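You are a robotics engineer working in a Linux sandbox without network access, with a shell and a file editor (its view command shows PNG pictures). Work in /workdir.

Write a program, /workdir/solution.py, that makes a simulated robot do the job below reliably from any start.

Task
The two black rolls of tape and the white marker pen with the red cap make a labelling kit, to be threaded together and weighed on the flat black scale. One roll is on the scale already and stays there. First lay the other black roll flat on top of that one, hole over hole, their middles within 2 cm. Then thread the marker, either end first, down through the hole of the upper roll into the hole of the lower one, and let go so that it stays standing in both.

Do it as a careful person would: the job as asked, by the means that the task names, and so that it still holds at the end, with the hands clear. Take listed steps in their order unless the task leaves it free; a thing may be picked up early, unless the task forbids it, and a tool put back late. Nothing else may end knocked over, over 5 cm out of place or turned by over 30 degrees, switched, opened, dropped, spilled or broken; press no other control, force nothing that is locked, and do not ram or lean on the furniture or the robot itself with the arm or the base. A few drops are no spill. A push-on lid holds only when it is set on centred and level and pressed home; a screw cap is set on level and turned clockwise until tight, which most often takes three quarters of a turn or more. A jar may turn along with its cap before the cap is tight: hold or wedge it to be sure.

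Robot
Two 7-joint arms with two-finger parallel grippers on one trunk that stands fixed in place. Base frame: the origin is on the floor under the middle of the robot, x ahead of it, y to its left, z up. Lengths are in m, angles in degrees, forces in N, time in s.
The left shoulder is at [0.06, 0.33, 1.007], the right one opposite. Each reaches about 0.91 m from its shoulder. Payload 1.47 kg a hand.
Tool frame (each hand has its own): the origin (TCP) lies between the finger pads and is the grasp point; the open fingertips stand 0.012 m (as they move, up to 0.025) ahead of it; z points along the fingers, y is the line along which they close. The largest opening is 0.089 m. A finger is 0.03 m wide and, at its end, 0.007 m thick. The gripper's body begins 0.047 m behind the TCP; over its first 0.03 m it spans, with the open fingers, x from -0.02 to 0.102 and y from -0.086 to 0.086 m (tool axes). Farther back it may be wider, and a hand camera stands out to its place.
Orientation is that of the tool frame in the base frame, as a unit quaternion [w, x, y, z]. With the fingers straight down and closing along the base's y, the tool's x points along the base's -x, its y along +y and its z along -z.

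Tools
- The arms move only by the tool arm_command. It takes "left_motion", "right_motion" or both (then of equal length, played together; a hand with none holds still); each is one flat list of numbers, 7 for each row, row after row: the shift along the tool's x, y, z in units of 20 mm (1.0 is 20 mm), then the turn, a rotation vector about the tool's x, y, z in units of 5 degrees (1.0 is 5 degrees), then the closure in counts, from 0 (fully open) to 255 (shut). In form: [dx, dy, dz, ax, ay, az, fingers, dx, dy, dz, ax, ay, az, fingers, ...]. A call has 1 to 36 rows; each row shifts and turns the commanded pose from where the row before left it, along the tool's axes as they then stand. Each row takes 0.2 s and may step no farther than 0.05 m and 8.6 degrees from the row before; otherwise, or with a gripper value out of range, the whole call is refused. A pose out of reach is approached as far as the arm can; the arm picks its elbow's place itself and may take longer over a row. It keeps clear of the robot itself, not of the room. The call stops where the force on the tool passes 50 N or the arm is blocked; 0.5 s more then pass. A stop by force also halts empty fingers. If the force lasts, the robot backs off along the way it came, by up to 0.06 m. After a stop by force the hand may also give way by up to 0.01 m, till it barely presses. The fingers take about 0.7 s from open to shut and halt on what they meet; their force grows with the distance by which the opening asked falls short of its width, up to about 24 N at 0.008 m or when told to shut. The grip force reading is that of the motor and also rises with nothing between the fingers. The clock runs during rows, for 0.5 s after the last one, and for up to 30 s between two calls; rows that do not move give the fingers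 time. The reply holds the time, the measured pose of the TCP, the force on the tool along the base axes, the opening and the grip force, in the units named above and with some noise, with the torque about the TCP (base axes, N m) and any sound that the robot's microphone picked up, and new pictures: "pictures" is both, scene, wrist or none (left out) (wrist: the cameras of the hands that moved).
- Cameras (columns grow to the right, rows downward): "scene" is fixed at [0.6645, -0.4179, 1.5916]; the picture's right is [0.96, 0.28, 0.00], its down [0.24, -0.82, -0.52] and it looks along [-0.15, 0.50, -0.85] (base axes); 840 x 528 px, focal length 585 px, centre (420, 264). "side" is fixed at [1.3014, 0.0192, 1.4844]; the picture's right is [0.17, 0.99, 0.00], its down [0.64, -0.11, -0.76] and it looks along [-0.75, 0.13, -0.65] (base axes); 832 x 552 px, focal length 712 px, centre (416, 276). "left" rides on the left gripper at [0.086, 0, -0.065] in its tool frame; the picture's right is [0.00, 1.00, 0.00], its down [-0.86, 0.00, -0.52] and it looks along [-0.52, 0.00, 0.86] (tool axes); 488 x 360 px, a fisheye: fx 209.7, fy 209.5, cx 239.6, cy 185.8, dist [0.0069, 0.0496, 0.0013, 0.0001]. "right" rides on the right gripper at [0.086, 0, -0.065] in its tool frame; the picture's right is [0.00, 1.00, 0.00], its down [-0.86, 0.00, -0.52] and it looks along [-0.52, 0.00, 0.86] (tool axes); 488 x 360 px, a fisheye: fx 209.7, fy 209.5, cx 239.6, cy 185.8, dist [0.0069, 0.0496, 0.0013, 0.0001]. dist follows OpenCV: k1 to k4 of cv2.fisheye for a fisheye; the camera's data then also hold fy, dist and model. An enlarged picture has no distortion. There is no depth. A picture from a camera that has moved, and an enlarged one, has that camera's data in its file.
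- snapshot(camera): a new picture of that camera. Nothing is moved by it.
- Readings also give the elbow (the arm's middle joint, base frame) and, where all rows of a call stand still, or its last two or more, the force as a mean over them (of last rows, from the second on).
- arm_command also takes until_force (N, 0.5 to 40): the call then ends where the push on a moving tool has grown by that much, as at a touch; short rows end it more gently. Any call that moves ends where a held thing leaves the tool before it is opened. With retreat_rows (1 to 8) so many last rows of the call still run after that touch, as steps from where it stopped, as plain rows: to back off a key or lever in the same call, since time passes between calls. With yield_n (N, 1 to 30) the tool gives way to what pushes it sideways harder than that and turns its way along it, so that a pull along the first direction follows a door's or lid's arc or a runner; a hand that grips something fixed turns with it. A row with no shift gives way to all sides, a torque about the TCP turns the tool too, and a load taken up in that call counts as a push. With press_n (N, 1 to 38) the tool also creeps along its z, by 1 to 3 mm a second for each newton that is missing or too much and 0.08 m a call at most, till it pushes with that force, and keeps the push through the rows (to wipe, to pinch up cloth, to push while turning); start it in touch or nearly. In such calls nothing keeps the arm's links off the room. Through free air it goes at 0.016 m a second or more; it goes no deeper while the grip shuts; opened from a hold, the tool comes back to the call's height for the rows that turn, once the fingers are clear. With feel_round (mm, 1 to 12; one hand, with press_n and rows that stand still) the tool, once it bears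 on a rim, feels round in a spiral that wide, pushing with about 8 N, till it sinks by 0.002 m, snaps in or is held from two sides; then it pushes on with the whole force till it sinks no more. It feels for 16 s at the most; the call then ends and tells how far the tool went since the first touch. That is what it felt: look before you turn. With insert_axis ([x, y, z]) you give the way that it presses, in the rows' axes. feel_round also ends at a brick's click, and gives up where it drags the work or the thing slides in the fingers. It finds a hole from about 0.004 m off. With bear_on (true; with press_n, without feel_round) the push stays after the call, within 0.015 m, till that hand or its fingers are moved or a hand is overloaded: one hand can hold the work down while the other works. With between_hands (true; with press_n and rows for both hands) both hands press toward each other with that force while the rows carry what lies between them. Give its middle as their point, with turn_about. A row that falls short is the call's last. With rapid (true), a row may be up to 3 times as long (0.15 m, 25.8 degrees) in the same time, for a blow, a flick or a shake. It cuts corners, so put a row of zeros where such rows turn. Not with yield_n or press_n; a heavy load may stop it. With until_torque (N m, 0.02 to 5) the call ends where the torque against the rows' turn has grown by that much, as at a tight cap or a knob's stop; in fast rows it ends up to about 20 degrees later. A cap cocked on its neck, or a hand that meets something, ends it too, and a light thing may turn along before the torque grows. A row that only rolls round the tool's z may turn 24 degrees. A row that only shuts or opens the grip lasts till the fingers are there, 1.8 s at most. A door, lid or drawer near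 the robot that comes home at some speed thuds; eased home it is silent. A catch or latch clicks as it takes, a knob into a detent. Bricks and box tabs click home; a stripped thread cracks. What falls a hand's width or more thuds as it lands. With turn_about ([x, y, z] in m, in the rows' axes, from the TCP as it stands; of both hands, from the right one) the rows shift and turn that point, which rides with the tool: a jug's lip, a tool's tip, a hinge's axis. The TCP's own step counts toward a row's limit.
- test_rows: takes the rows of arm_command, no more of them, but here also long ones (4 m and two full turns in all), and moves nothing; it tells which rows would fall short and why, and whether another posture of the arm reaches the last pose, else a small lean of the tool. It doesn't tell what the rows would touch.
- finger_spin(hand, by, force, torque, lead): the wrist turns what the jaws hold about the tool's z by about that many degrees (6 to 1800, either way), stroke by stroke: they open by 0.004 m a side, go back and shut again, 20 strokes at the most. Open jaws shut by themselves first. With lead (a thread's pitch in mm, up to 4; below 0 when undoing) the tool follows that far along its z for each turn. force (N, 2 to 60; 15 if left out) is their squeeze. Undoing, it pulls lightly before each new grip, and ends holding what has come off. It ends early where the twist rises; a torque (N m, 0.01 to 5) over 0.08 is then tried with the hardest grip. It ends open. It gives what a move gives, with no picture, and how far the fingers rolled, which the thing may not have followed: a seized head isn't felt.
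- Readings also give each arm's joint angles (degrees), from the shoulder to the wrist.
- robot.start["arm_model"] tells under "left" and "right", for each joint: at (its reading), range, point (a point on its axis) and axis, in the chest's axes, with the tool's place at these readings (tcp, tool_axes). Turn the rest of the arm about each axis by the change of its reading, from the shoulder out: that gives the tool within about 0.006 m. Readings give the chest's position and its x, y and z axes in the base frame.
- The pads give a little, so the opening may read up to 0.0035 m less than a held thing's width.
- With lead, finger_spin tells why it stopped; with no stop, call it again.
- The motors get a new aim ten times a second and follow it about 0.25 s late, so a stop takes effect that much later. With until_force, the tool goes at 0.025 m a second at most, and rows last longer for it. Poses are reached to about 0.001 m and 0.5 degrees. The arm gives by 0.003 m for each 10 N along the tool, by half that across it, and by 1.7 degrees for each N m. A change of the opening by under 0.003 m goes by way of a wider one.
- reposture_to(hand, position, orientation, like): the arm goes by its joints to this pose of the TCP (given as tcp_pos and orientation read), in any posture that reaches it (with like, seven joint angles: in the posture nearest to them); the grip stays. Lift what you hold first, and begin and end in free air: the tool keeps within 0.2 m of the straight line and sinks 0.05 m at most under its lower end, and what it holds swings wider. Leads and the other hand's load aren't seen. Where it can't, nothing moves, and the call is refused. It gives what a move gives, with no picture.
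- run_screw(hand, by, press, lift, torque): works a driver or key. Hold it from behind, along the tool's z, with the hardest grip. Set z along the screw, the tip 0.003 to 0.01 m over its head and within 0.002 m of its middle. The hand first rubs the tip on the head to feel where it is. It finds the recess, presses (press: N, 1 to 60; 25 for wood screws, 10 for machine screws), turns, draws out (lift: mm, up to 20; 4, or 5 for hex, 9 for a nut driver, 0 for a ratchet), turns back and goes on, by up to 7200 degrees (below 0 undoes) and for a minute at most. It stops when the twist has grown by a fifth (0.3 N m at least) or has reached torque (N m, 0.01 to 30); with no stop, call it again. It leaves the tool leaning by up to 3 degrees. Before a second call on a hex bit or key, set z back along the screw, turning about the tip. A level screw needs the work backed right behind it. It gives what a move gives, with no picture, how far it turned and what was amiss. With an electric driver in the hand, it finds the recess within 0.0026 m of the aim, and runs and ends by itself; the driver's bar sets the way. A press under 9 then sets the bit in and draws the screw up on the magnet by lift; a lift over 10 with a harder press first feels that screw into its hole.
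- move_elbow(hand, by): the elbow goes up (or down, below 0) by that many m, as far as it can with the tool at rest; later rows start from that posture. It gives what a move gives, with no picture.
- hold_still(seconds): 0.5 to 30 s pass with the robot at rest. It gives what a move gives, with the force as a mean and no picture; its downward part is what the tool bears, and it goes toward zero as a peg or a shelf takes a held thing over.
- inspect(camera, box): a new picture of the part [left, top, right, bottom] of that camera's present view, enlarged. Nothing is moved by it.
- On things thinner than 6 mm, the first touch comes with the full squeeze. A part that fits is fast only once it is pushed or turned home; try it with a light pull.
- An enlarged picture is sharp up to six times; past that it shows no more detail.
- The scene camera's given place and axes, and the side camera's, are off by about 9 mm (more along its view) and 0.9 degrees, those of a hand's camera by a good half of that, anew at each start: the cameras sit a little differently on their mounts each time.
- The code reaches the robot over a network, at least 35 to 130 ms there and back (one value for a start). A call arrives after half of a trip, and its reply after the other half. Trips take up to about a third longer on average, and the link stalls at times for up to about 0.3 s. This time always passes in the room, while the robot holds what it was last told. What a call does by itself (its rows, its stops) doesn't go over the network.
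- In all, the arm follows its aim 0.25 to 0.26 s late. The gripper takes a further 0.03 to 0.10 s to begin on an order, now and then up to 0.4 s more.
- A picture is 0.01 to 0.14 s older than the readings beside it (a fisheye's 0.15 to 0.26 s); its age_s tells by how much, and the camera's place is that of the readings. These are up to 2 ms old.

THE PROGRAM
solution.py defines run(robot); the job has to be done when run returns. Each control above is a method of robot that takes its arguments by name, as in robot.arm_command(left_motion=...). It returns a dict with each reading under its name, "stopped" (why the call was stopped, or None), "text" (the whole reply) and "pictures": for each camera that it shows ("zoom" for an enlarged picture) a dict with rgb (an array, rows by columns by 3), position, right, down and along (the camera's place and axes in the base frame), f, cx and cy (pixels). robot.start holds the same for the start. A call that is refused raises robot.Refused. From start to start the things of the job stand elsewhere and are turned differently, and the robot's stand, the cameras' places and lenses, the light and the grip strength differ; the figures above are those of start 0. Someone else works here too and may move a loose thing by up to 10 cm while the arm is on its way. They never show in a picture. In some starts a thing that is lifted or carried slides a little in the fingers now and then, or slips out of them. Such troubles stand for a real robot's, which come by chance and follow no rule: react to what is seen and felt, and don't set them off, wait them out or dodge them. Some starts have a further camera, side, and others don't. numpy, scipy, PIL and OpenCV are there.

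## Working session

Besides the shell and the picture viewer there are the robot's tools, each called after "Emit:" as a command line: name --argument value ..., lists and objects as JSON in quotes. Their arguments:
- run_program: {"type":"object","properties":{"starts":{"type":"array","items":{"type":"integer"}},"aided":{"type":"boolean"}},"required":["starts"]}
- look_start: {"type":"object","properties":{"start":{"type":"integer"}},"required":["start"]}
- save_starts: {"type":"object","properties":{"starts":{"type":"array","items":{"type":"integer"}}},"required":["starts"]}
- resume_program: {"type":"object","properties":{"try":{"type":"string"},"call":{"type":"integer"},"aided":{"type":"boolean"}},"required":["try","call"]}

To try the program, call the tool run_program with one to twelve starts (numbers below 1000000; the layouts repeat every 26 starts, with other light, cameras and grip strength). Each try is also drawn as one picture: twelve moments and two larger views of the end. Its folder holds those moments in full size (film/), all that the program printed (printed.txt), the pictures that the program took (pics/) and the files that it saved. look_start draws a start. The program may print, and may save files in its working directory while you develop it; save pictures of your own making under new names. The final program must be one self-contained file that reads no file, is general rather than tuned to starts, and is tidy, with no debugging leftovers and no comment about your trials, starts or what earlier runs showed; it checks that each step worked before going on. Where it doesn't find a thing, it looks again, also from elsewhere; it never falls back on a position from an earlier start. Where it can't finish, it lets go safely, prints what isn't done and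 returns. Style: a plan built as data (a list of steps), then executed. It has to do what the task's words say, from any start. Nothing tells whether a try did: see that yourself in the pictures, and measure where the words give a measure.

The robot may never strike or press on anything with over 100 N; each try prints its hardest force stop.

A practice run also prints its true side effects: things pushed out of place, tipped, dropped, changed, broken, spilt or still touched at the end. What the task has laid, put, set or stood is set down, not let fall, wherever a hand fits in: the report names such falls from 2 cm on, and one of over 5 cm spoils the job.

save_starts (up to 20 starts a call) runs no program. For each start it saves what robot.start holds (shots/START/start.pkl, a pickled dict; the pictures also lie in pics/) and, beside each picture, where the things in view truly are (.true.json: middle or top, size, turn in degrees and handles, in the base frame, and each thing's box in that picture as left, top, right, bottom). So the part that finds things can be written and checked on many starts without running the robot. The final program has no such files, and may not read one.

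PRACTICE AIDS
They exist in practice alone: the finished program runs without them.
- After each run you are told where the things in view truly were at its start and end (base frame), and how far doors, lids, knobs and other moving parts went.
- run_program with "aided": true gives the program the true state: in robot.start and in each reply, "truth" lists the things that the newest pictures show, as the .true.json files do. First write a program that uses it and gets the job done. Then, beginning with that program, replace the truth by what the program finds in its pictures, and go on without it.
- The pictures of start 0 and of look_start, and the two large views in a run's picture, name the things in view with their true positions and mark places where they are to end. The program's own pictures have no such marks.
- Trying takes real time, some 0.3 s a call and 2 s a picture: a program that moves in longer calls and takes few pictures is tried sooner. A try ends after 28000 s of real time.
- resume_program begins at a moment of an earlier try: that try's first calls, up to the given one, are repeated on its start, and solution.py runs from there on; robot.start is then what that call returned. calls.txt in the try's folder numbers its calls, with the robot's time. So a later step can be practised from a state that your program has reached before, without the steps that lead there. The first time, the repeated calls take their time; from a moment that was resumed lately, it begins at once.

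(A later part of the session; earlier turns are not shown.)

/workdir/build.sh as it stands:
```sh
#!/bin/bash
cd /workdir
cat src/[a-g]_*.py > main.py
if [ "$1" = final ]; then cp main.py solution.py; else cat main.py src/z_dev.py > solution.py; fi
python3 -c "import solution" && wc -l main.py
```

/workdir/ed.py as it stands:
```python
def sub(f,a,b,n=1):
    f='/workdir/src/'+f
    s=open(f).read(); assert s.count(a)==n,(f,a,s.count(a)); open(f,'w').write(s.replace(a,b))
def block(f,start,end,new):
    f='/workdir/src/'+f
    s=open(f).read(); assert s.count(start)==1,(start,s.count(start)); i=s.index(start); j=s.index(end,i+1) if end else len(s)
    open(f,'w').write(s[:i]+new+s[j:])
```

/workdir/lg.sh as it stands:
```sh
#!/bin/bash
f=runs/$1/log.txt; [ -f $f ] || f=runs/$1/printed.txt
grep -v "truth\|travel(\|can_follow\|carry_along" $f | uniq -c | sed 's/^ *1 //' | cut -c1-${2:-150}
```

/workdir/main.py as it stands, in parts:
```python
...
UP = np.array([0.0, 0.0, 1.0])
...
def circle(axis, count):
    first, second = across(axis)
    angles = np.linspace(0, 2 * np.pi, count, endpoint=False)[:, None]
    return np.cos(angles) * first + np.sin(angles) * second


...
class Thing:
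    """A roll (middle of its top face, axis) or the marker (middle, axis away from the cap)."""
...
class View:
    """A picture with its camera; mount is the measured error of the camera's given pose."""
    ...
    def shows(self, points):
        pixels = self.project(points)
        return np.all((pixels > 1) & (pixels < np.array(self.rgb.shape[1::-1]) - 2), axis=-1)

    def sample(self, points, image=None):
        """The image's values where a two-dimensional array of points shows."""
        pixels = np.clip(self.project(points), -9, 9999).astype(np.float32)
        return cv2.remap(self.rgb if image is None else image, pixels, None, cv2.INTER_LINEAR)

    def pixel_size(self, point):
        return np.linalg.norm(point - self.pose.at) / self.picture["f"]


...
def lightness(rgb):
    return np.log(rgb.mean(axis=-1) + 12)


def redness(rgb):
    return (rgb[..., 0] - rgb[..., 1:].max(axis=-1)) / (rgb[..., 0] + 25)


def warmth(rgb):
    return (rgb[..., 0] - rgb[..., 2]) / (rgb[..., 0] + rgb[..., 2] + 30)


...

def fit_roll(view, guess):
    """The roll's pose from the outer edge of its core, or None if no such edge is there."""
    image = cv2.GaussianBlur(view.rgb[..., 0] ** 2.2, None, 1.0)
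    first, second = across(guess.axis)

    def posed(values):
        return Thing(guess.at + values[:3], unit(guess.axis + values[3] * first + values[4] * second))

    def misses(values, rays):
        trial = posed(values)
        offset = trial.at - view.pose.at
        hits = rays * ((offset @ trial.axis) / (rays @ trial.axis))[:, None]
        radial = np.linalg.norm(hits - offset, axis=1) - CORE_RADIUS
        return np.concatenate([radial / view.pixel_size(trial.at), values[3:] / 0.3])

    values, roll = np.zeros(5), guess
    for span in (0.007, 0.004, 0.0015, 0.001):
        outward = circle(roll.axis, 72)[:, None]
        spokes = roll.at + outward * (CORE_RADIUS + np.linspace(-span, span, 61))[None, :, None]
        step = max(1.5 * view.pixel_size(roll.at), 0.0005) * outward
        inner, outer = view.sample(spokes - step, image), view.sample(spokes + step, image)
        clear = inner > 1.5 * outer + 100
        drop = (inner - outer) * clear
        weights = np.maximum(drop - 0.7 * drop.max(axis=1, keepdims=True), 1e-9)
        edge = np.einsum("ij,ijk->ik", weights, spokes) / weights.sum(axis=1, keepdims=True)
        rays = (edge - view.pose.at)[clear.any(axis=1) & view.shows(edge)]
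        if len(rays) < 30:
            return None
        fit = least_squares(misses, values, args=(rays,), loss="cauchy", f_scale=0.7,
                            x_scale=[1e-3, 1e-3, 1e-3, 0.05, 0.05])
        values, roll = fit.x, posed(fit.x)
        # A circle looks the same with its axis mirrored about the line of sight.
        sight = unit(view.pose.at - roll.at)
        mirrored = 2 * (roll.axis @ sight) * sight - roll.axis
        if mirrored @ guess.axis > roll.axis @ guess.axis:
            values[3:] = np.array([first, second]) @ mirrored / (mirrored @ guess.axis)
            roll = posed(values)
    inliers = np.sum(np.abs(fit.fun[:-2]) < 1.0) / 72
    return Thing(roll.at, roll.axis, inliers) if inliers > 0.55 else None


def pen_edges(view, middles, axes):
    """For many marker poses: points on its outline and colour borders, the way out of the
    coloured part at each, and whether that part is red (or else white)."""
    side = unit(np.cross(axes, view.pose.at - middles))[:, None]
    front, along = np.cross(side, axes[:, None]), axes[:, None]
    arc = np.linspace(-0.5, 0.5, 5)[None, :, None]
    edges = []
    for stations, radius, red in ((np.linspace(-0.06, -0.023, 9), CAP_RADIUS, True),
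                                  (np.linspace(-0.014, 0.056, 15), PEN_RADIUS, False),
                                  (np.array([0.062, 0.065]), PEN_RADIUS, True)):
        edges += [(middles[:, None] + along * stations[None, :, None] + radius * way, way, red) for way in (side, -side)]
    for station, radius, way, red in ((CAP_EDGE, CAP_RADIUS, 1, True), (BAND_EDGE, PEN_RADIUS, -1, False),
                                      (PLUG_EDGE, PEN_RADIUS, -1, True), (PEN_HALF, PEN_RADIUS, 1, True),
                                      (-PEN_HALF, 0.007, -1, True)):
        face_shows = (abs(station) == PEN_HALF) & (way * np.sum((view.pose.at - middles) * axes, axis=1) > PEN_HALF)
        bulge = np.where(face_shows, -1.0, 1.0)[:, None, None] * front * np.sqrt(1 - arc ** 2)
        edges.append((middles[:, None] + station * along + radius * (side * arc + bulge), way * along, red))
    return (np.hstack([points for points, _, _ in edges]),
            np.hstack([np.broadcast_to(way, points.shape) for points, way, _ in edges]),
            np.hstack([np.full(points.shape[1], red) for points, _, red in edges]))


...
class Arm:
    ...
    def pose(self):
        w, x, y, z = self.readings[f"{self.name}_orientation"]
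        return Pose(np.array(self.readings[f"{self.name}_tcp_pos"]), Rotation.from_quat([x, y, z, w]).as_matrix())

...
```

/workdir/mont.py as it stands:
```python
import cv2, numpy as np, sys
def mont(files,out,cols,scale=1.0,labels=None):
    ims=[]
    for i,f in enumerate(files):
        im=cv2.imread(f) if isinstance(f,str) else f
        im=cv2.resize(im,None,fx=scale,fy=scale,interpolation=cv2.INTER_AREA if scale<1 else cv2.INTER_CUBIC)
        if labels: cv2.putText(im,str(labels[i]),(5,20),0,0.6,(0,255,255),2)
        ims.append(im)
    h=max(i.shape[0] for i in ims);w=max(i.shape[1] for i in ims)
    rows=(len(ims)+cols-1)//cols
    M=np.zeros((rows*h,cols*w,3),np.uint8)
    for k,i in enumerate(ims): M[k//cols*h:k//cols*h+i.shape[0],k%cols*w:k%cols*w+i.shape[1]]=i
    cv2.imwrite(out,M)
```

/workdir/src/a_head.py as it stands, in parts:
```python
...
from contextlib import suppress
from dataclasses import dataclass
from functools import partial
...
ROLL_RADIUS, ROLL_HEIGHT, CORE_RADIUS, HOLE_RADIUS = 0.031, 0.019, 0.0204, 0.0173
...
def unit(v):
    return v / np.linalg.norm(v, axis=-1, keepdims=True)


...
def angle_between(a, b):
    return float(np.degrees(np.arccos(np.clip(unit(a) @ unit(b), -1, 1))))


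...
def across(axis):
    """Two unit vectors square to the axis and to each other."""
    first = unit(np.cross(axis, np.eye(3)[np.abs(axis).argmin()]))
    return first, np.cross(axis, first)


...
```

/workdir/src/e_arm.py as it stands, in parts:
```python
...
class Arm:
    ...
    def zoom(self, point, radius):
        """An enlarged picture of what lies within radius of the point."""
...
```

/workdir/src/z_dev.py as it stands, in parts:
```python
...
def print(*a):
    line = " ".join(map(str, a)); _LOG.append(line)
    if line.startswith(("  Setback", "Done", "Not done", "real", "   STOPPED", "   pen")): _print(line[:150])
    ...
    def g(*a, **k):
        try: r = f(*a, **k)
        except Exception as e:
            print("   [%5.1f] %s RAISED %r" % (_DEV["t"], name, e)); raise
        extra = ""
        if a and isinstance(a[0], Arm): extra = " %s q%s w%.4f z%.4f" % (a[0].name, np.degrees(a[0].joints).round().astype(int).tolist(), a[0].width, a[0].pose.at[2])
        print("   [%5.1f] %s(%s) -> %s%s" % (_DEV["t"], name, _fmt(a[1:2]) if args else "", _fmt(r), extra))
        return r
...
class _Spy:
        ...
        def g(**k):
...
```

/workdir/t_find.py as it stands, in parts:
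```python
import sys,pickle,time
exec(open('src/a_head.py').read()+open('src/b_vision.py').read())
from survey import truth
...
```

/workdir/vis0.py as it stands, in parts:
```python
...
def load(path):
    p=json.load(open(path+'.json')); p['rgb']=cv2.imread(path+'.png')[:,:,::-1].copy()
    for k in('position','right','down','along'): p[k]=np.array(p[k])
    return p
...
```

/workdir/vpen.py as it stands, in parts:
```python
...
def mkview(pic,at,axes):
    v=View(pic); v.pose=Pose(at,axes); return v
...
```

```bash
cd /workdir && ./lg.sh 009_start17 | sed -n 5,20p; ./lg.sh 009_start18 | sed -n 6,14p; grep -B4 -A6 "STOPPED" runs/009_start11/log.txt | grep -v "travel(" | cut -c1-200; python3 - <<'E'
import pickle,numpy as np,cv2,glob
from mont import mont
ims=[]
for r in ('009_start17','009_start18'):
    f=sorted(glob.glob(f'runs/{r}/pics/*zoom.png')); ims+=f[8:10]
mont(ims,'tmp/m.png',4,0.8)
E
```

```text
Step: lay the loose roll on it, hole over hole
   [ 26.5] best_grasp() -> G(left az-39 t47 o0.076 h0.0020 e0 relay=False)
   [ 61.2] solve_mount() -> [[0.0012, -0.0024, -0.0006, -0.0018, 0.0047, -0.0028],[0.8282, 0.0759, 0.7371],0.0001]
   [ 61.2] calibrate() -> [0.8282, 0.0759, 0.7371]
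   [ 66.6] study() -> T([0.8283, 0.0759, 0.7384] ax[0.0, 0.0, 1.0] s1.00)
   [ 66.6] best_grasp() -> G(left az2 t47 o0.076 h0.0020 e0 relay=False)
   [ 75.3] roll_near() -> None
   [ 75.3] second_look() -> None
  Setback: the roll has been moved
Step: lay the loose roll on it, hole over hole
   [ 77.2] best_grasp() -> G(left az2 t47 o0.076 h0.0020 e0 relay=False)
   [ 85.0] study() -> T([0.8284, 0.0762, 0.7384] ax[0.0, 0.0, 1.0] s1.00)
   [ 85.0] best_grasp() -> G(left az2 t47 o0.076 h0.0020 e0 relay=False)
   [ 93.9] roll_near() -> None
   [ 93.9] second_look() -> None
  Setback: the roll has been moved
   [ 25.4] best_grasp() -> G(left az-47 t38 o0.076 h0.0020 e0 relay=False)
   [ 50.6] solve_mount() -> [[-0.006, 0.0007, 0.0052, 0.0042, -0.0054, -0.0101],[0.7476, 0.3675, 0.7379],0.0002]
   [ 50.6] calibrate() -> [0.7476, 0.3675, 0.7379]
   [ 57.4] study() -> T([0.7476, 0.3675, 0.7398] ax[0.0, 0.0, 1.0] s1.00)
   [ 57.4] best_grasp() -> G(left az33 t38 o0.076 h0.0020 e0 relay=False)
   [ 65.9] roll_near() -> None
   [ 65.9] second_look() -> None
  Setback: the roll has been moved
Step: lay the loose roll on it, hole over hole
   [ 53.5] lower() -> False right q[48, 62, -25, 68, 28, 41, -2] w0.0761 z0.7458
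      truth [('ins', [0.686, 0.053, 0.754], 0, 126.0), ('ins', [0.668, -0.171, 0.747], 0, -90.0), ('mar', [0.626, 0.221, 0.729], 0, 59.0)]
   [ 58.0] held_roll() -> T([0.6856, 0.0534, 0.7638] ax[0.0, 0.002, 1.0] s1.00)
   [ 58.0] can_follow() -> True right q[48, 60, -26, 68, 27, 43, -2] w0.0598 z0.7705
   STOPPED call 33 stopped in row 13 (right hand): the held thing left the tool; the commanded pose is now the measured one
   NOTE arm_command ['heard: thud'] ['stopped', 'text', 't', 'chest position', 'chest axes', 'heard', 'stopped in row 13 (right hand)', 'truth', 'pictures']
   [ 62.6] carry_along RAISED Slipped('it slipped out of the fingers')
  Setback: it slipped out of the fingers
Step: lay the loose roll on it, hole over hole
   [ 65.7] best_grasp() -> G(left az-85 t47 o0.076 h0.0020 e0 relay=False)
--
   [162.4] best_grasp() -> G(left az59 t45 o0.042 h0.0015 e-1 relay=False)
   [173.8] second_look() -> T([0.6242, 0.2222, 0.7292] ax[-0.508, -0.861, 0.0] s46.53)
   [179.5] lower() -> False left q[-8, 50, 42, 104, -86, 75, 139] w0.0419 z0.7494
   STOPPED call 108 stopped in row 7 (left hand): the held thing left the tool; the commanded pose is now the measured one
  Setback: it slipped out of the fingers
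Step: thread the marker through both rolls
   [186.6] best_grasp() -> G(left az0 t45 o0.042 h0.0015 e1 relay=False)
      truth [('ins', [0.668, -0.171, 0.766], 0, 115.0), ('ins', [0.668, -0.171, 0.747], 0, -90.0), ('mar', [0.625, 0.218, 0.729], 0, 58.0)]
   [195.7] study() -> T([0.6234, 0.219, 0.7292] ax[-0.537, -0.844, 0.0] s46.73)
```

View /workdir/tmp/m.png

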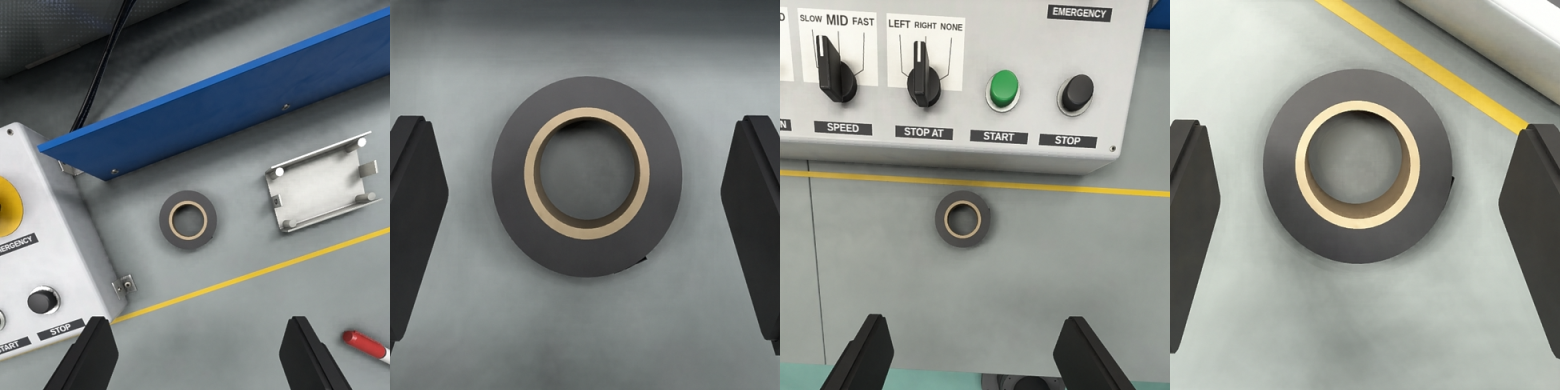

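```bash
cd /workdir && cat > lp.py <<'E'
import json,numpy as np
from PIL import Image
def lp(f):
    d=json.load(open(f[:-4]+'.json')); d['rgb']=np.array(Image.open(f).convert('RGB')); return d
E
cat > a_fr.py <<'E'
import glob,numpy as np
from main import *
from lp import lp
for r,c in (('009_start17',[0.827,0.076,0.739]),('009_start18',[0.748,0.368,0.739])):
    f=sorted(glob.glob(f'runs/{r}/pics/*zoom.png'))[9]; v=View(lp(f))
    roll=fit_roll(v,Thing(np.array(c),UP)); print(roll)
    spokes = circle(UP, 24)[:, None] * np.linspace(0.016, 0.028, 13)[None, :, None]
    rgb=v.sample(roll.at+spokes); light, warm = lightness(rgb), warmth(rgb)
    contrast = light[:, :6].max(axis=1) - light[:, 8:].mean(axis=1)
    tan = warm[:, 1:5].mean(axis=1) - np.median(warm[:, 8:])
    plain = np.median(np.abs(light[:, 9:12] - np.median(light[:, 9:12])))
    print(np.quantile(tan,.25),plain,np.median(redness(rgb[:,1:5])),np.quantile(contrast,.2), light[:,10].round(2))
E
python3 a_fr.py
```

```text
Thing(at=array([0.82612605, 0.07769915, 0.73566414]), axis=array([-0.0065439 , -0.00423553,  0.99996962]), score=np.float64(1.0))
0.1497164 0.15940428 0.09484509 0.62251055 [4.44 4.36 4.34 4.3  4.27 4.27 4.25 4.26 4.28 4.36 4.37 4.37 4.53 4.62
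 4.62 4.64 4.65 4.68 4.7  4.68 4.67 4.65 4.61 4.52]
Thing(at=array([0.75059861, 0.36163243, 0.74341168]), axis=array([0.00236761, 0.00171038, 0.99999573]), score=np.float64(1.0))
0.13117504 0.18223643 0.07099244 0.62528974 [4.88 4.84 4.67 4.48 4.4  4.4  4.41 4.46 4.5  4.55 4.6  4.58 4.56 4.5
 4.56 4.63 4.73 4.82 4.84 4.84 4.84 4.85 4.87 4.89]
```

```bash
cd /workdir && python3 - <<'E'
from ed import *
sub('b_vision.py','''        plain = np.median(np.abs(light[:, 9:12] - np.median(light[:, 9:12])))
        if (view.shows(points).mean() > 0.9 and np.quantile(tan, 0.25) > 0.035 and plain < 0.15
''','''        mottle = np.median(np.abs(light[:, 9:12] - np.roll(light[:, 9:12], 1, axis=0)))
        if (view.shows(points).mean() > 0.9 and np.quantile(tan, 0.25) > 0.035 and mottle < 0.12
''')
block('c_fit.py','def fit_roll','def pen_edges','''def fit_roll(view, guess):
    """The roll's pose from the outer edge of its core, or None if no such edge is there."""
    image = cv2.GaussianBlur(view.rgb[..., 0] ** 2.2, None, 1.0)
    frame = np.array(across(guess.axis))
    step = max(1.5 * view.pixel_size(guess.at), 0.0005)

    def posed(values):
        return Thing(guess.at + values[:3], unit(guess.axis + values[3:] @ frame))

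    def misses(values, rays):
        roll = posed(values)
        offset = roll.at - view.pose.at
        hits = rays * ((offset @ roll.axis) / (rays @ roll.axis))[:, None]
        radial = np.linalg.norm(hits - offset, axis=1) - CORE_RADIUS
        return np.concatenate([radial / view.pixel_size(roll.at), values[3:] / 0.3])

    def solve(values, rays):
        return least_squares(misses, values, args=(rays,), loss="cauchy", f_scale=0.7,
                             x_scale=[1e-3, 1e-3, 1e-3, 0.05, 0.05])

    def either_side(roll, radii):
        outward = circle(roll.axis, 72)[:, None]
        spokes = roll.at + outward * np.array(radii)[None, :, None]
        return spokes, view.sample(spokes - step * outward, image), view.sample(spokes + step * outward, image)

    def rim_evidence(fit):
        _, inner, outer = either_side(posed(fit.x), [ROLL_RADIUS])
        return np.tanh(np.abs(np.log((inner + 200) / (outer + 200))) / 0.4).mean() - 0.15 * np.hypot(*fit.x[3:])

    values = np.zeros(5)
    for span in (0.007, 0.004, 0.0015, 0.001):
        spokes, inner, outer = either_side(posed(values), CORE_RADIUS + np.linspace(-span, span, 61))
        clear = inner > 1.5 * outer + 100
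        drop = (inner - outer) * clear
        weights = np.maximum(drop - 0.7 * drop.max(axis=1, keepdims=True), 1e-9)
        edge = np.einsum("ij,ijk->ik", weights, spokes) / weights.sum(axis=1, keepdims=True)
        rays = (edge - view.pose.at)[clear.any(axis=1) & view.shows(edge)]
        if len(rays) < 30:
            return None
        fit = solve(values, rays)
        values = fit.x
    # The core looks the same with its axis mirrored about the line of sight; the roll's rim does not.
    roll = posed(values)
    sight = unit(view.pose.at - roll.at)
    mirrored = 2 * (roll.axis @ sight) * sight - roll.axis
    if mirrored @ guess.axis > 0.2:
        fit = max(fit, solve(np.append(values[:3], frame @ mirrored / (mirrored @ guess.axis)), rays), key=rim_evidence)
    inliers = np.sum(np.abs(fit.fun[:-2]) < 1.0) / 72
    return replace(posed(fit.x), score=inliers) if inliers > 0.55 else None


''')
sub('a_head.py','import dataclass','import dataclass, replace')
E
./build.sh; cat > a_roll2.py <<'E'
import pickle,glob,sys,numpy as np,cv2,collections
import main
from main import *
from vpen import mkview
np.set_printoptions(linewidth=200,suppress=True)
rim=[];res=collections.Counter();n=0
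for run in sorted(glob.glob('runs/00[89]*')):
    V=pickle.load(open(run+'/views.pkl','rb'))
    for e in V:
        if e[0]!='roll': continue
        v=mkview(e[1],e[2],e[3]); t=Thing(*e[6])
        if len(rim)<60 and v.pixel_size(t.at)<0.0003:
            radii=np.arange(0.028,0.034,0.0001); g=np.log(v.sample(t.at+circle(t.axis,72)[:,None]*radii[None,:,None])[...,0]+10)
            rim.append(np.median(radii[2:-2][np.abs(g[:,4:]-g[:,:-4]).argmax(1)]))
        s=unit(v.pose.at-t.at); m=2*(t.axis@s)*s-t.axis
        for name,ax in (('true',t.axis),('mirror',m)):
            if angle_between(m,t.axis)>75 and name=='mirror': continue
            r=fit_roll(v,Thing(e[4][0],ax))
            bad='none' if r is None else 'ok' if angle_between(r.axis,t.axis)<6 else 'wrong'
            res[name,bad]+=1
            if bad=='wrong' and n<12: n+=1; print(run,int(e[8]),name,round(angle_between(r.axis,t.axis)),round(v.pixel_size(t.at)*1000,2))
print(res,np.quantile(rim,[.1,.5,.9]))
E
python3 a_roll2.py; cat t_find.py | head -30
```

```text
1524 main.py
runs/008_start10 36 mirror 8 0.9
runs/008_start10 58 mirror 21 0.93
runs/008_start2 12 mirror 9 0.63
runs/008_start3 16 mirror 7 0.22
runs/008_start3 59 mirror 7 0.79
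runs/008_start7 12 mirror 13 0.6
runs/008_start7 29 mirror 31 0.62
runs/008_start7 57 mirror 13 0.93
runs/008_start8 20 mirror 6 0.22
runs/008_start8 37 mirror 12 0.59
runs/008_start8 58 mirror 15 0.92
runs/008_start8 88 mirror 71 0.29
Counter({('true', 'ok'): 231, ('mirror', 'ok'): 183, ('mirror', 'wrong'): 32}) [0.031  0.0311 0.0312]
import sys,pickle,time
exec(open('src/a_head.py').read()+open('src/b_vision.py').read())
from survey import truth
import glob
xs=np.arange(0.35,1.05,0.002); ys=np.arange(-0.7,0.7,0.002)
S=sorted(int(p.split('/')[1]) for p in glob.glob('shots/*/start.pkl'))
for s in S:
    d=pickle.load(open(f'shots/{s}/start.pkl','rb')); T=truth(s)
    R=[np.array(t['centre'])+[0,0,.0095] for t in T if t['name']=='insulating tape']; R.sort(key=lambda r:r[2]); M=[t for t in T if t['name']=='marker pen'][0]
    out=f'{s:3d} '; t0=time.time()
    for c in ('scene','side','left','right'):
        if c not in d['pictures']: continue
        v=View(d['pictures'][c]); out+=' |'+c[:2]
        for r in find_rolls(v,level_grid(0.748,xs,ys)):
            e=[flat_distance(r.at,x) for x in R]; k=np.argmin(e)
            out+=' %s%.1f(%d)'%('LS'[k],r.score,e[k]*1e3) if e[k]<.06 else ' FALSE-R%.2f%s'%(r.score,r.at[:2].round(2))
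        for r in find_pens(v,level_grid(0.729,xs,ys)):
            e=flat_distance(r.at,M['centre'])
            out+=' P%.1f(%d,%d)'%(r.score,e*1e3,angle_between(-r.axis,heading(M['yaw']))) if e<.06 else ' FALSE-P%.2f%s'%(r.score,r.at[:2].round(2))
    print(out,'%.1fs'%(time.time()-t0))
```

```bash
cd /workdir && ls && wc -l src/*.py && cat src/a_head.py src/b_vision.py
```

```text
a_body.py
a_edge.py
a_fr.py
a_moves.py
a_moves2.py
a_pen.py
a_pen2.py
a_roll.py
a_roll2.py
base.py
base2.py
build.sh
ed.py
kin0.py
lg.sh
lp.py
main.py
mont.py
pics
runs
shots
solution.py
src
start0
survey.py
t_find.py
t_plan.py
tmp
v_mask.py
vis0.py
vpen.py
  145 src/a_head.py
  159 src/b_vision.py
  137 src/c_fit.py
  143 src/d_room.py
  292 src/e_arm.py
  241 src/f_job.py
  407 src/g_job.py
   83 src/z_dev.py
 1607 total
"""Stack the loose tape roll on the one on the scale, then stand the marker in both holes.

The fixed cameras tell roughly where things lie. Each hand camera is calibrated on a roll's
cardboard core and then measures the things closely, on the bench and in the fingers.
"""
from collections import Counter
from contextlib import suppress
from dataclasses import dataclass, replace
from functools import partial
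from itertools import chain, islice, product
from typing import Callable

import cv2
import numpy as np
from scipy.optimize import least_squares
from scipy.spatial.transform import Rotation

UP = np.array([0.0, 0.0, 1.0])

# The things (m).
ROLL_RADIUS, ROLL_HEIGHT, CORE_RADIUS, HOLE_RADIUS = 0.031, 0.019, 0.0204, 0.0173
PEN_HALF, PEN_RADIUS, CAP_RADIUS = 0.0675, 0.00838, 0.0088
CAP_EDGE, BAND_EDGE, PLUG_EDGE = -0.0206, -0.0178, 0.0597  # from the middle, away from the cap
SCALE_HEIGHT, SCALE_RADIUS = 0.018, 0.16
BENCH_GUESS = 0.72  # only serves the first look, which measures the height

# The hand, in its tool frame (m).
MAX_OPENING, FINGER_HALF = 0.089, 0.015
CAMERA_AT = np.array([0.086, 0.0, -0.065])
CAMERA_ALONG = np.array([-0.5175, 0.0, 0.8557])

FOLDED_ELBOW = np.radians(141)  # bent more than this, the arm is too near itself to change its posture
PEN_PROOF = 10.0  # edge evidence needed to believe in a fitted marker
RELAY_COST = 5.0  # above this cost of delivery, a thing is first set down within better reach


class Setback(Exception):
    """An attempt at a step went wrong; the step may look again and start over."""


class NoWay(Setback):
    """The arm has no safe way to a pose."""


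class Lost(Setback):
    """A thing is not where it was last seen."""


class Slipped(Setback):
    """The held thing left the fingers above a known place."""

    def __init__(self, place):
        super().__init__("it slipped out of the fingers")
        self.place = place


# ---------------------------------------------------------------------------- geometry

def unit(v):
    return v / np.linalg.norm(v, axis=-1, keepdims=True)


def turn(vector):
    return Rotation.from_rotvec(vector).as_matrix()


def angle_between(a, b):
    return float(np.degrees(np.arccos(np.clip(unit(a) @ unit(b), -1, 1))))


def flat_distance(a, b):
    return float(np.hypot(a[0] - b[0], a[1] - b[1]))


def heading(azimuth):
    return np.array([np.cos(np.radians(azimuth)), np.sin(np.radians(azimuth)), 0.0])


def azimuth_of(v):
    return float(np.degrees(np.arctan2(v[1], v[0])))


def across(axis):
    """Two unit vectors square to the axis and to each other."""
    first = unit(np.cross(axis, np.eye(3)[np.abs(axis).argmin()]))
    return first, np.cross(axis, first)


def circle(axis, count):
    first, second = across(axis)
    angles = np.linspace(0, 2 * np.pi, count, endpoint=False)[:, None]
    return np.cos(angles) * first + np.sin(angles) * second


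def swing(a, b):
    """The smallest rotation that takes direction a to direction b."""
    axis = np.cross(a, b)
    return turn(axis / (np.linalg.norm(axis) + 1e-12) * np.radians(angle_between(a, b)))


def aim(azimuth, tilt):
    """Tool axes: camera toward the azimuth, fingers tilted that way from straight down."""
    cos, sin = np.cos(np.radians(tilt)), np.sin(np.radians(tilt))
    x, z = cos * heading(azimuth) + sin * UP, sin * heading(azimuth) - cos * UP
    return np.column_stack([x, np.cross(z, x), z])


@dataclass
class Pose:
    """Place and axes of a tool or a camera in the base frame."""
    at: np.ndarray
    axes: np.ndarray

    def moved(self, shift):
        return Pose(self.at + shift, self.axes)

    def outward(self, points):
        return self.at + points @ self.axes.T

    def inward(self, points):
        return (points - self.at) @ self.axes

    def towards(self, other, part):
        step = Rotation.from_matrix(self.axes.T @ other.axes).as_rotvec()
        return Pose(self.at + part * (other.at - self.at), self.axes @ turn(part * step))

    def gap(self, other):
        """Distance (m) and angle (degrees) to another pose."""
        angle = Rotation.from_matrix(self.axes.T @ other.axes).magnitude()
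        return float(np.linalg.norm(other.at - self.at)), float(np.degrees(angle))


@dataclass
class Thing:
    """A roll (middle of its top face, axis) or the marker (middle, axis away from the cap)."""
    at: np.ndarray
    axis: np.ndarray
    score: float = 0.0

    def seen_from(self, pose):
        return Thing(pose.inward(self.at), self.axis @ pose.axes, self.score)

    def carried_by(self, pose):
        return Thing(pose.outward(self.at), pose.axes @ self.axis, self.score)


# ---------------------------------------------------------------------------- pictures

class View:
    """A picture with its camera; mount is the measured error of the camera's given pose."""

    def __init__(self, picture, mount=np.zeros(6)):
        self.picture = picture
        axes = np.column_stack([picture["right"], picture["down"], picture["along"]])
        axes = Rotation.from_matrix(axes).as_matrix()
        self.pose = Pose(np.array(picture["position"]) + axes @ mount[:3], axes @ turn(mount[3:]))
        self.rgb = np.asarray(picture["rgb"], np.float32)

    def project(self, points):
        lens, local = self.picture, self.pose.inward(points)
        off_axis = np.hypot(local[..., 0], local[..., 1]) + 1e-9
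        angle = np.arctan2(off_axis, local[..., 2])
        if lens.get("model") == "fisheye":
            radius = angle * (1 + sum(k * angle ** (2 * n + 2) for n, k in enumerate(lens["dist"])))
        else:
            radius = np.tan(np.minimum(angle, 1.5))
        spread = local[..., :2] * (radius / off_axis)[..., None]
        return spread * [lens["f"], lens.get("fy", lens["f"])] + [lens["cx"], lens["cy"]]

    def shows(self, points):
        pixels = self.project(points)
        return np.all((pixels > 1) & (pixels < np.array(self.rgb.shape[1::-1]) - 2), axis=-1)

    def sample(self, points, image=None):
        """The image's values where a two-dimensional array of points shows."""
        pixels = np.clip(self.project(points), -9, 9999).astype(np.float32)
        return cv2.remap(self.rgb if image is None else image, pixels, None, cv2.INTER_LINEAR)

    def pixel_size(self, point):
        return np.linalg.norm(point - self.pose.at) / self.picture["f"]


def level_grid(height, xs, ys):
    return np.stack(np.broadcast_arrays(xs[:, None], ys[None, :], height), axis=-1)


def lightness(rgb):
    return np.log(rgb.mean(axis=-1) + 12)


def redness(rgb):
    return (rgb[..., 0] - rgb[..., 1:].max(axis=-1)) / (rgb[..., 0] + 25)


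def warmth(rgb):
    return (rgb[..., 0] - rgb[..., 2]) / (rgb[..., 0] + rgb[..., 2] + 30)


def peaks(values, floor, count, window=15):
    """Row and column of the highest local maxima."""
    found = np.argwhere((values >= cv2.dilate(values, np.ones((window, window)))) & (values > floor))
    return found[np.argsort(-values[found[:, 0], found[:, 1]])[:count]]


def distinct(things, apart):
    """The best of each cluster of finds, best first."""
    kept = []
    for thing in sorted(things, key=lambda t: -t.score):
        if all(np.linalg.norm(thing.at - other.at) > apart for other in kept):
            kept.append(thing)
    return kept


def find_rolls(view, grid, axis=UP):
    """Rolls whose top face lies about in the grid's plane: a tan ring within a dark one."""
    cell = np.linalg.norm(grid[0, 1] - grid[0, 0])
    half = int(0.028 / cell)
    radius = np.hypot(*np.mgrid[-half:half + 1, -half:half + 1]) * cell
    core = (np.abs(radius - 0.0188) < 0.0022).astype(np.float32)
    tape = (np.abs(radius - 0.0258) < 0.0025).astype(np.float32)
    top = view.sample(grid)
    match = cv2.filter2D(lightness(top) + 2 * warmth(top), -1, core / core.sum() - tape / tape.sum())
    spokes = circle(axis, 24)[:, None] * np.linspace(0.016, 0.028, 13)[None, :, None]
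    rolls = []
    for row, column in peaks(match, 0.2, 30):
        points = grid[row, column] + spokes
        rgb = view.sample(points)
        light, warm = lightness(rgb), warmth(rgb)
        contrast = light[:, :6].max(axis=1) - light[:, 8:].mean(axis=1)
        tan = warm[:, 1:5].mean(axis=1) - np.median(warm[:, 8:])
        mottle = np.median(np.abs(light[:, 9:12] - np.roll(light[:, 9:12], 1, axis=0)))
        if (view.shows(points).mean() > 0.9 and np.quantile(tan, 0.25) > 0.035 and mottle < 0.12
                and np.median(redness(rgb[:, 1:5])) < 0.25 and np.quantile(contrast, 0.2) > 0.25):
            rolls.append(Thing(grid[row, column], axis, float(np.quantile(contrast, 0.2))))
    return distinct(rolls, 0.03)


def pen_points(view, middles, axes, stations, sideways):
    """Points of many marker poses: so far along the axis, so many radii across the line of sight."""
    centres = middles[:, None] + axes[:, None] * stations[None, :, None]
    side = unit(np.cross(axes, view.pose.at - middles))[:, None]
    front = np.cross(side, axes[:, None])
    bulge = np.sqrt(np.maximum(0, 1 - sideways ** 2))
    return centres + PEN_RADIUS * (side * sideways[None, :, None] + front * bulge[None, :, None])


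def pen_likeness(view, middles, axes):
    """How well each pose shows a red cap, a pale barrel and a red plug, with no red around."""
    cap, barrel = np.linspace(-0.062, -0.025, 6), np.linspace(-0.011, 0.053, 8)

    def colours(stations, sideways):
        along, side = (part.ravel() for part in np.meshgrid(stations, sideways))
        return view.sample(pen_points(view, middles, axes, along, side))

    def red(rgb):
        return np.clip(redness(rgb) / 0.4, 0, 1).mean(axis=1)

    cap_rgb, barrel_rgb = colours(cap, [-0.55, 0, 0.55]), colours(barrel, [-0.5, 0, 0.5])
    pale = lightness(barrel_rgb).mean(axis=1)
    beside = np.maximum(*(lightness(colours(barrel, [side])).mean(axis=1) for side in (-1.8, 1.8)))
    return (red(cap_rgb) - red(barrel_rgb) - red(colours(cap, [-1.9, 1.9]))
            - red(colours([-0.077, 0.079], [0.0])) + 0.7 * red(colours([0.0645], [-0.4, 0, 0.4]))
            + np.clip(2 * (pale - beside), -0.5, 0.4)
            + np.clip(pale - lightness(cap_rgb).mean(axis=1) - 0.5, -0.5, 0))


def climb(rate, spread, rounds=7, count=500):
    """The parameters that rate highest, by a random search that narrows round by round."""
    random = np.random.default_rng(0)
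    best, spread = np.zeros(len(spread)), np.diag(spread)
    for _ in range(rounds):
        trials = best + random.normal(size=(count, len(best))) @ spread
        trials[0] = best
        rates = rate(trials)
        top = trials[np.argsort(-rates)[:count // 12]]
        best = top[0]
        spread = np.linalg.cholesky(np.cov(top.T) + 0.1 * spread.T @ spread).T
    return best, float(rates.max())


def find_pens(view, grid):
    """Markers that lie about in the grid's plane, sought around the patches of red."""
    cell = np.linalg.norm(grid[0, 1] - grid[0, 0])
    red = cv2.GaussianBlur(np.clip(redness(view.sample(grid)), 0, 0.45), None, 0.008 / cell)
    ways = np.array([heading(azimuth) for azimuth in range(0, 360, 5)] * 3)
    reaches = np.repeat([0.036, 0.043, 0.05], len(ways) // 3)[:, None]
    pens = []
    for row, column in peaks(red, 0.13, 14):
        middles = grid[row, column] + reaches * ways
        rates = pen_likeness(view, middles, ways)
        if rates.max() < 0.6:
            continue
        middle, way = middles[rates.argmax()], ways[rates.argmax()]
        side = np.cross(UP, way)

        def poses(trials):
            return (middle + trials[:, :1] * way + trials[:, 1:2] * side,
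                    unit(way + trials[:, 2:] * side))

        best, score = climb(lambda trials: pen_likeness(view, *poses(trials)), [0.004, 0.003, 0.06], 4, 150)
        if score > 1.4:
            pens.append(Thing(*(part[0] for part in poses(best[None])), score))
    return distinct(pens, 0.05)
```

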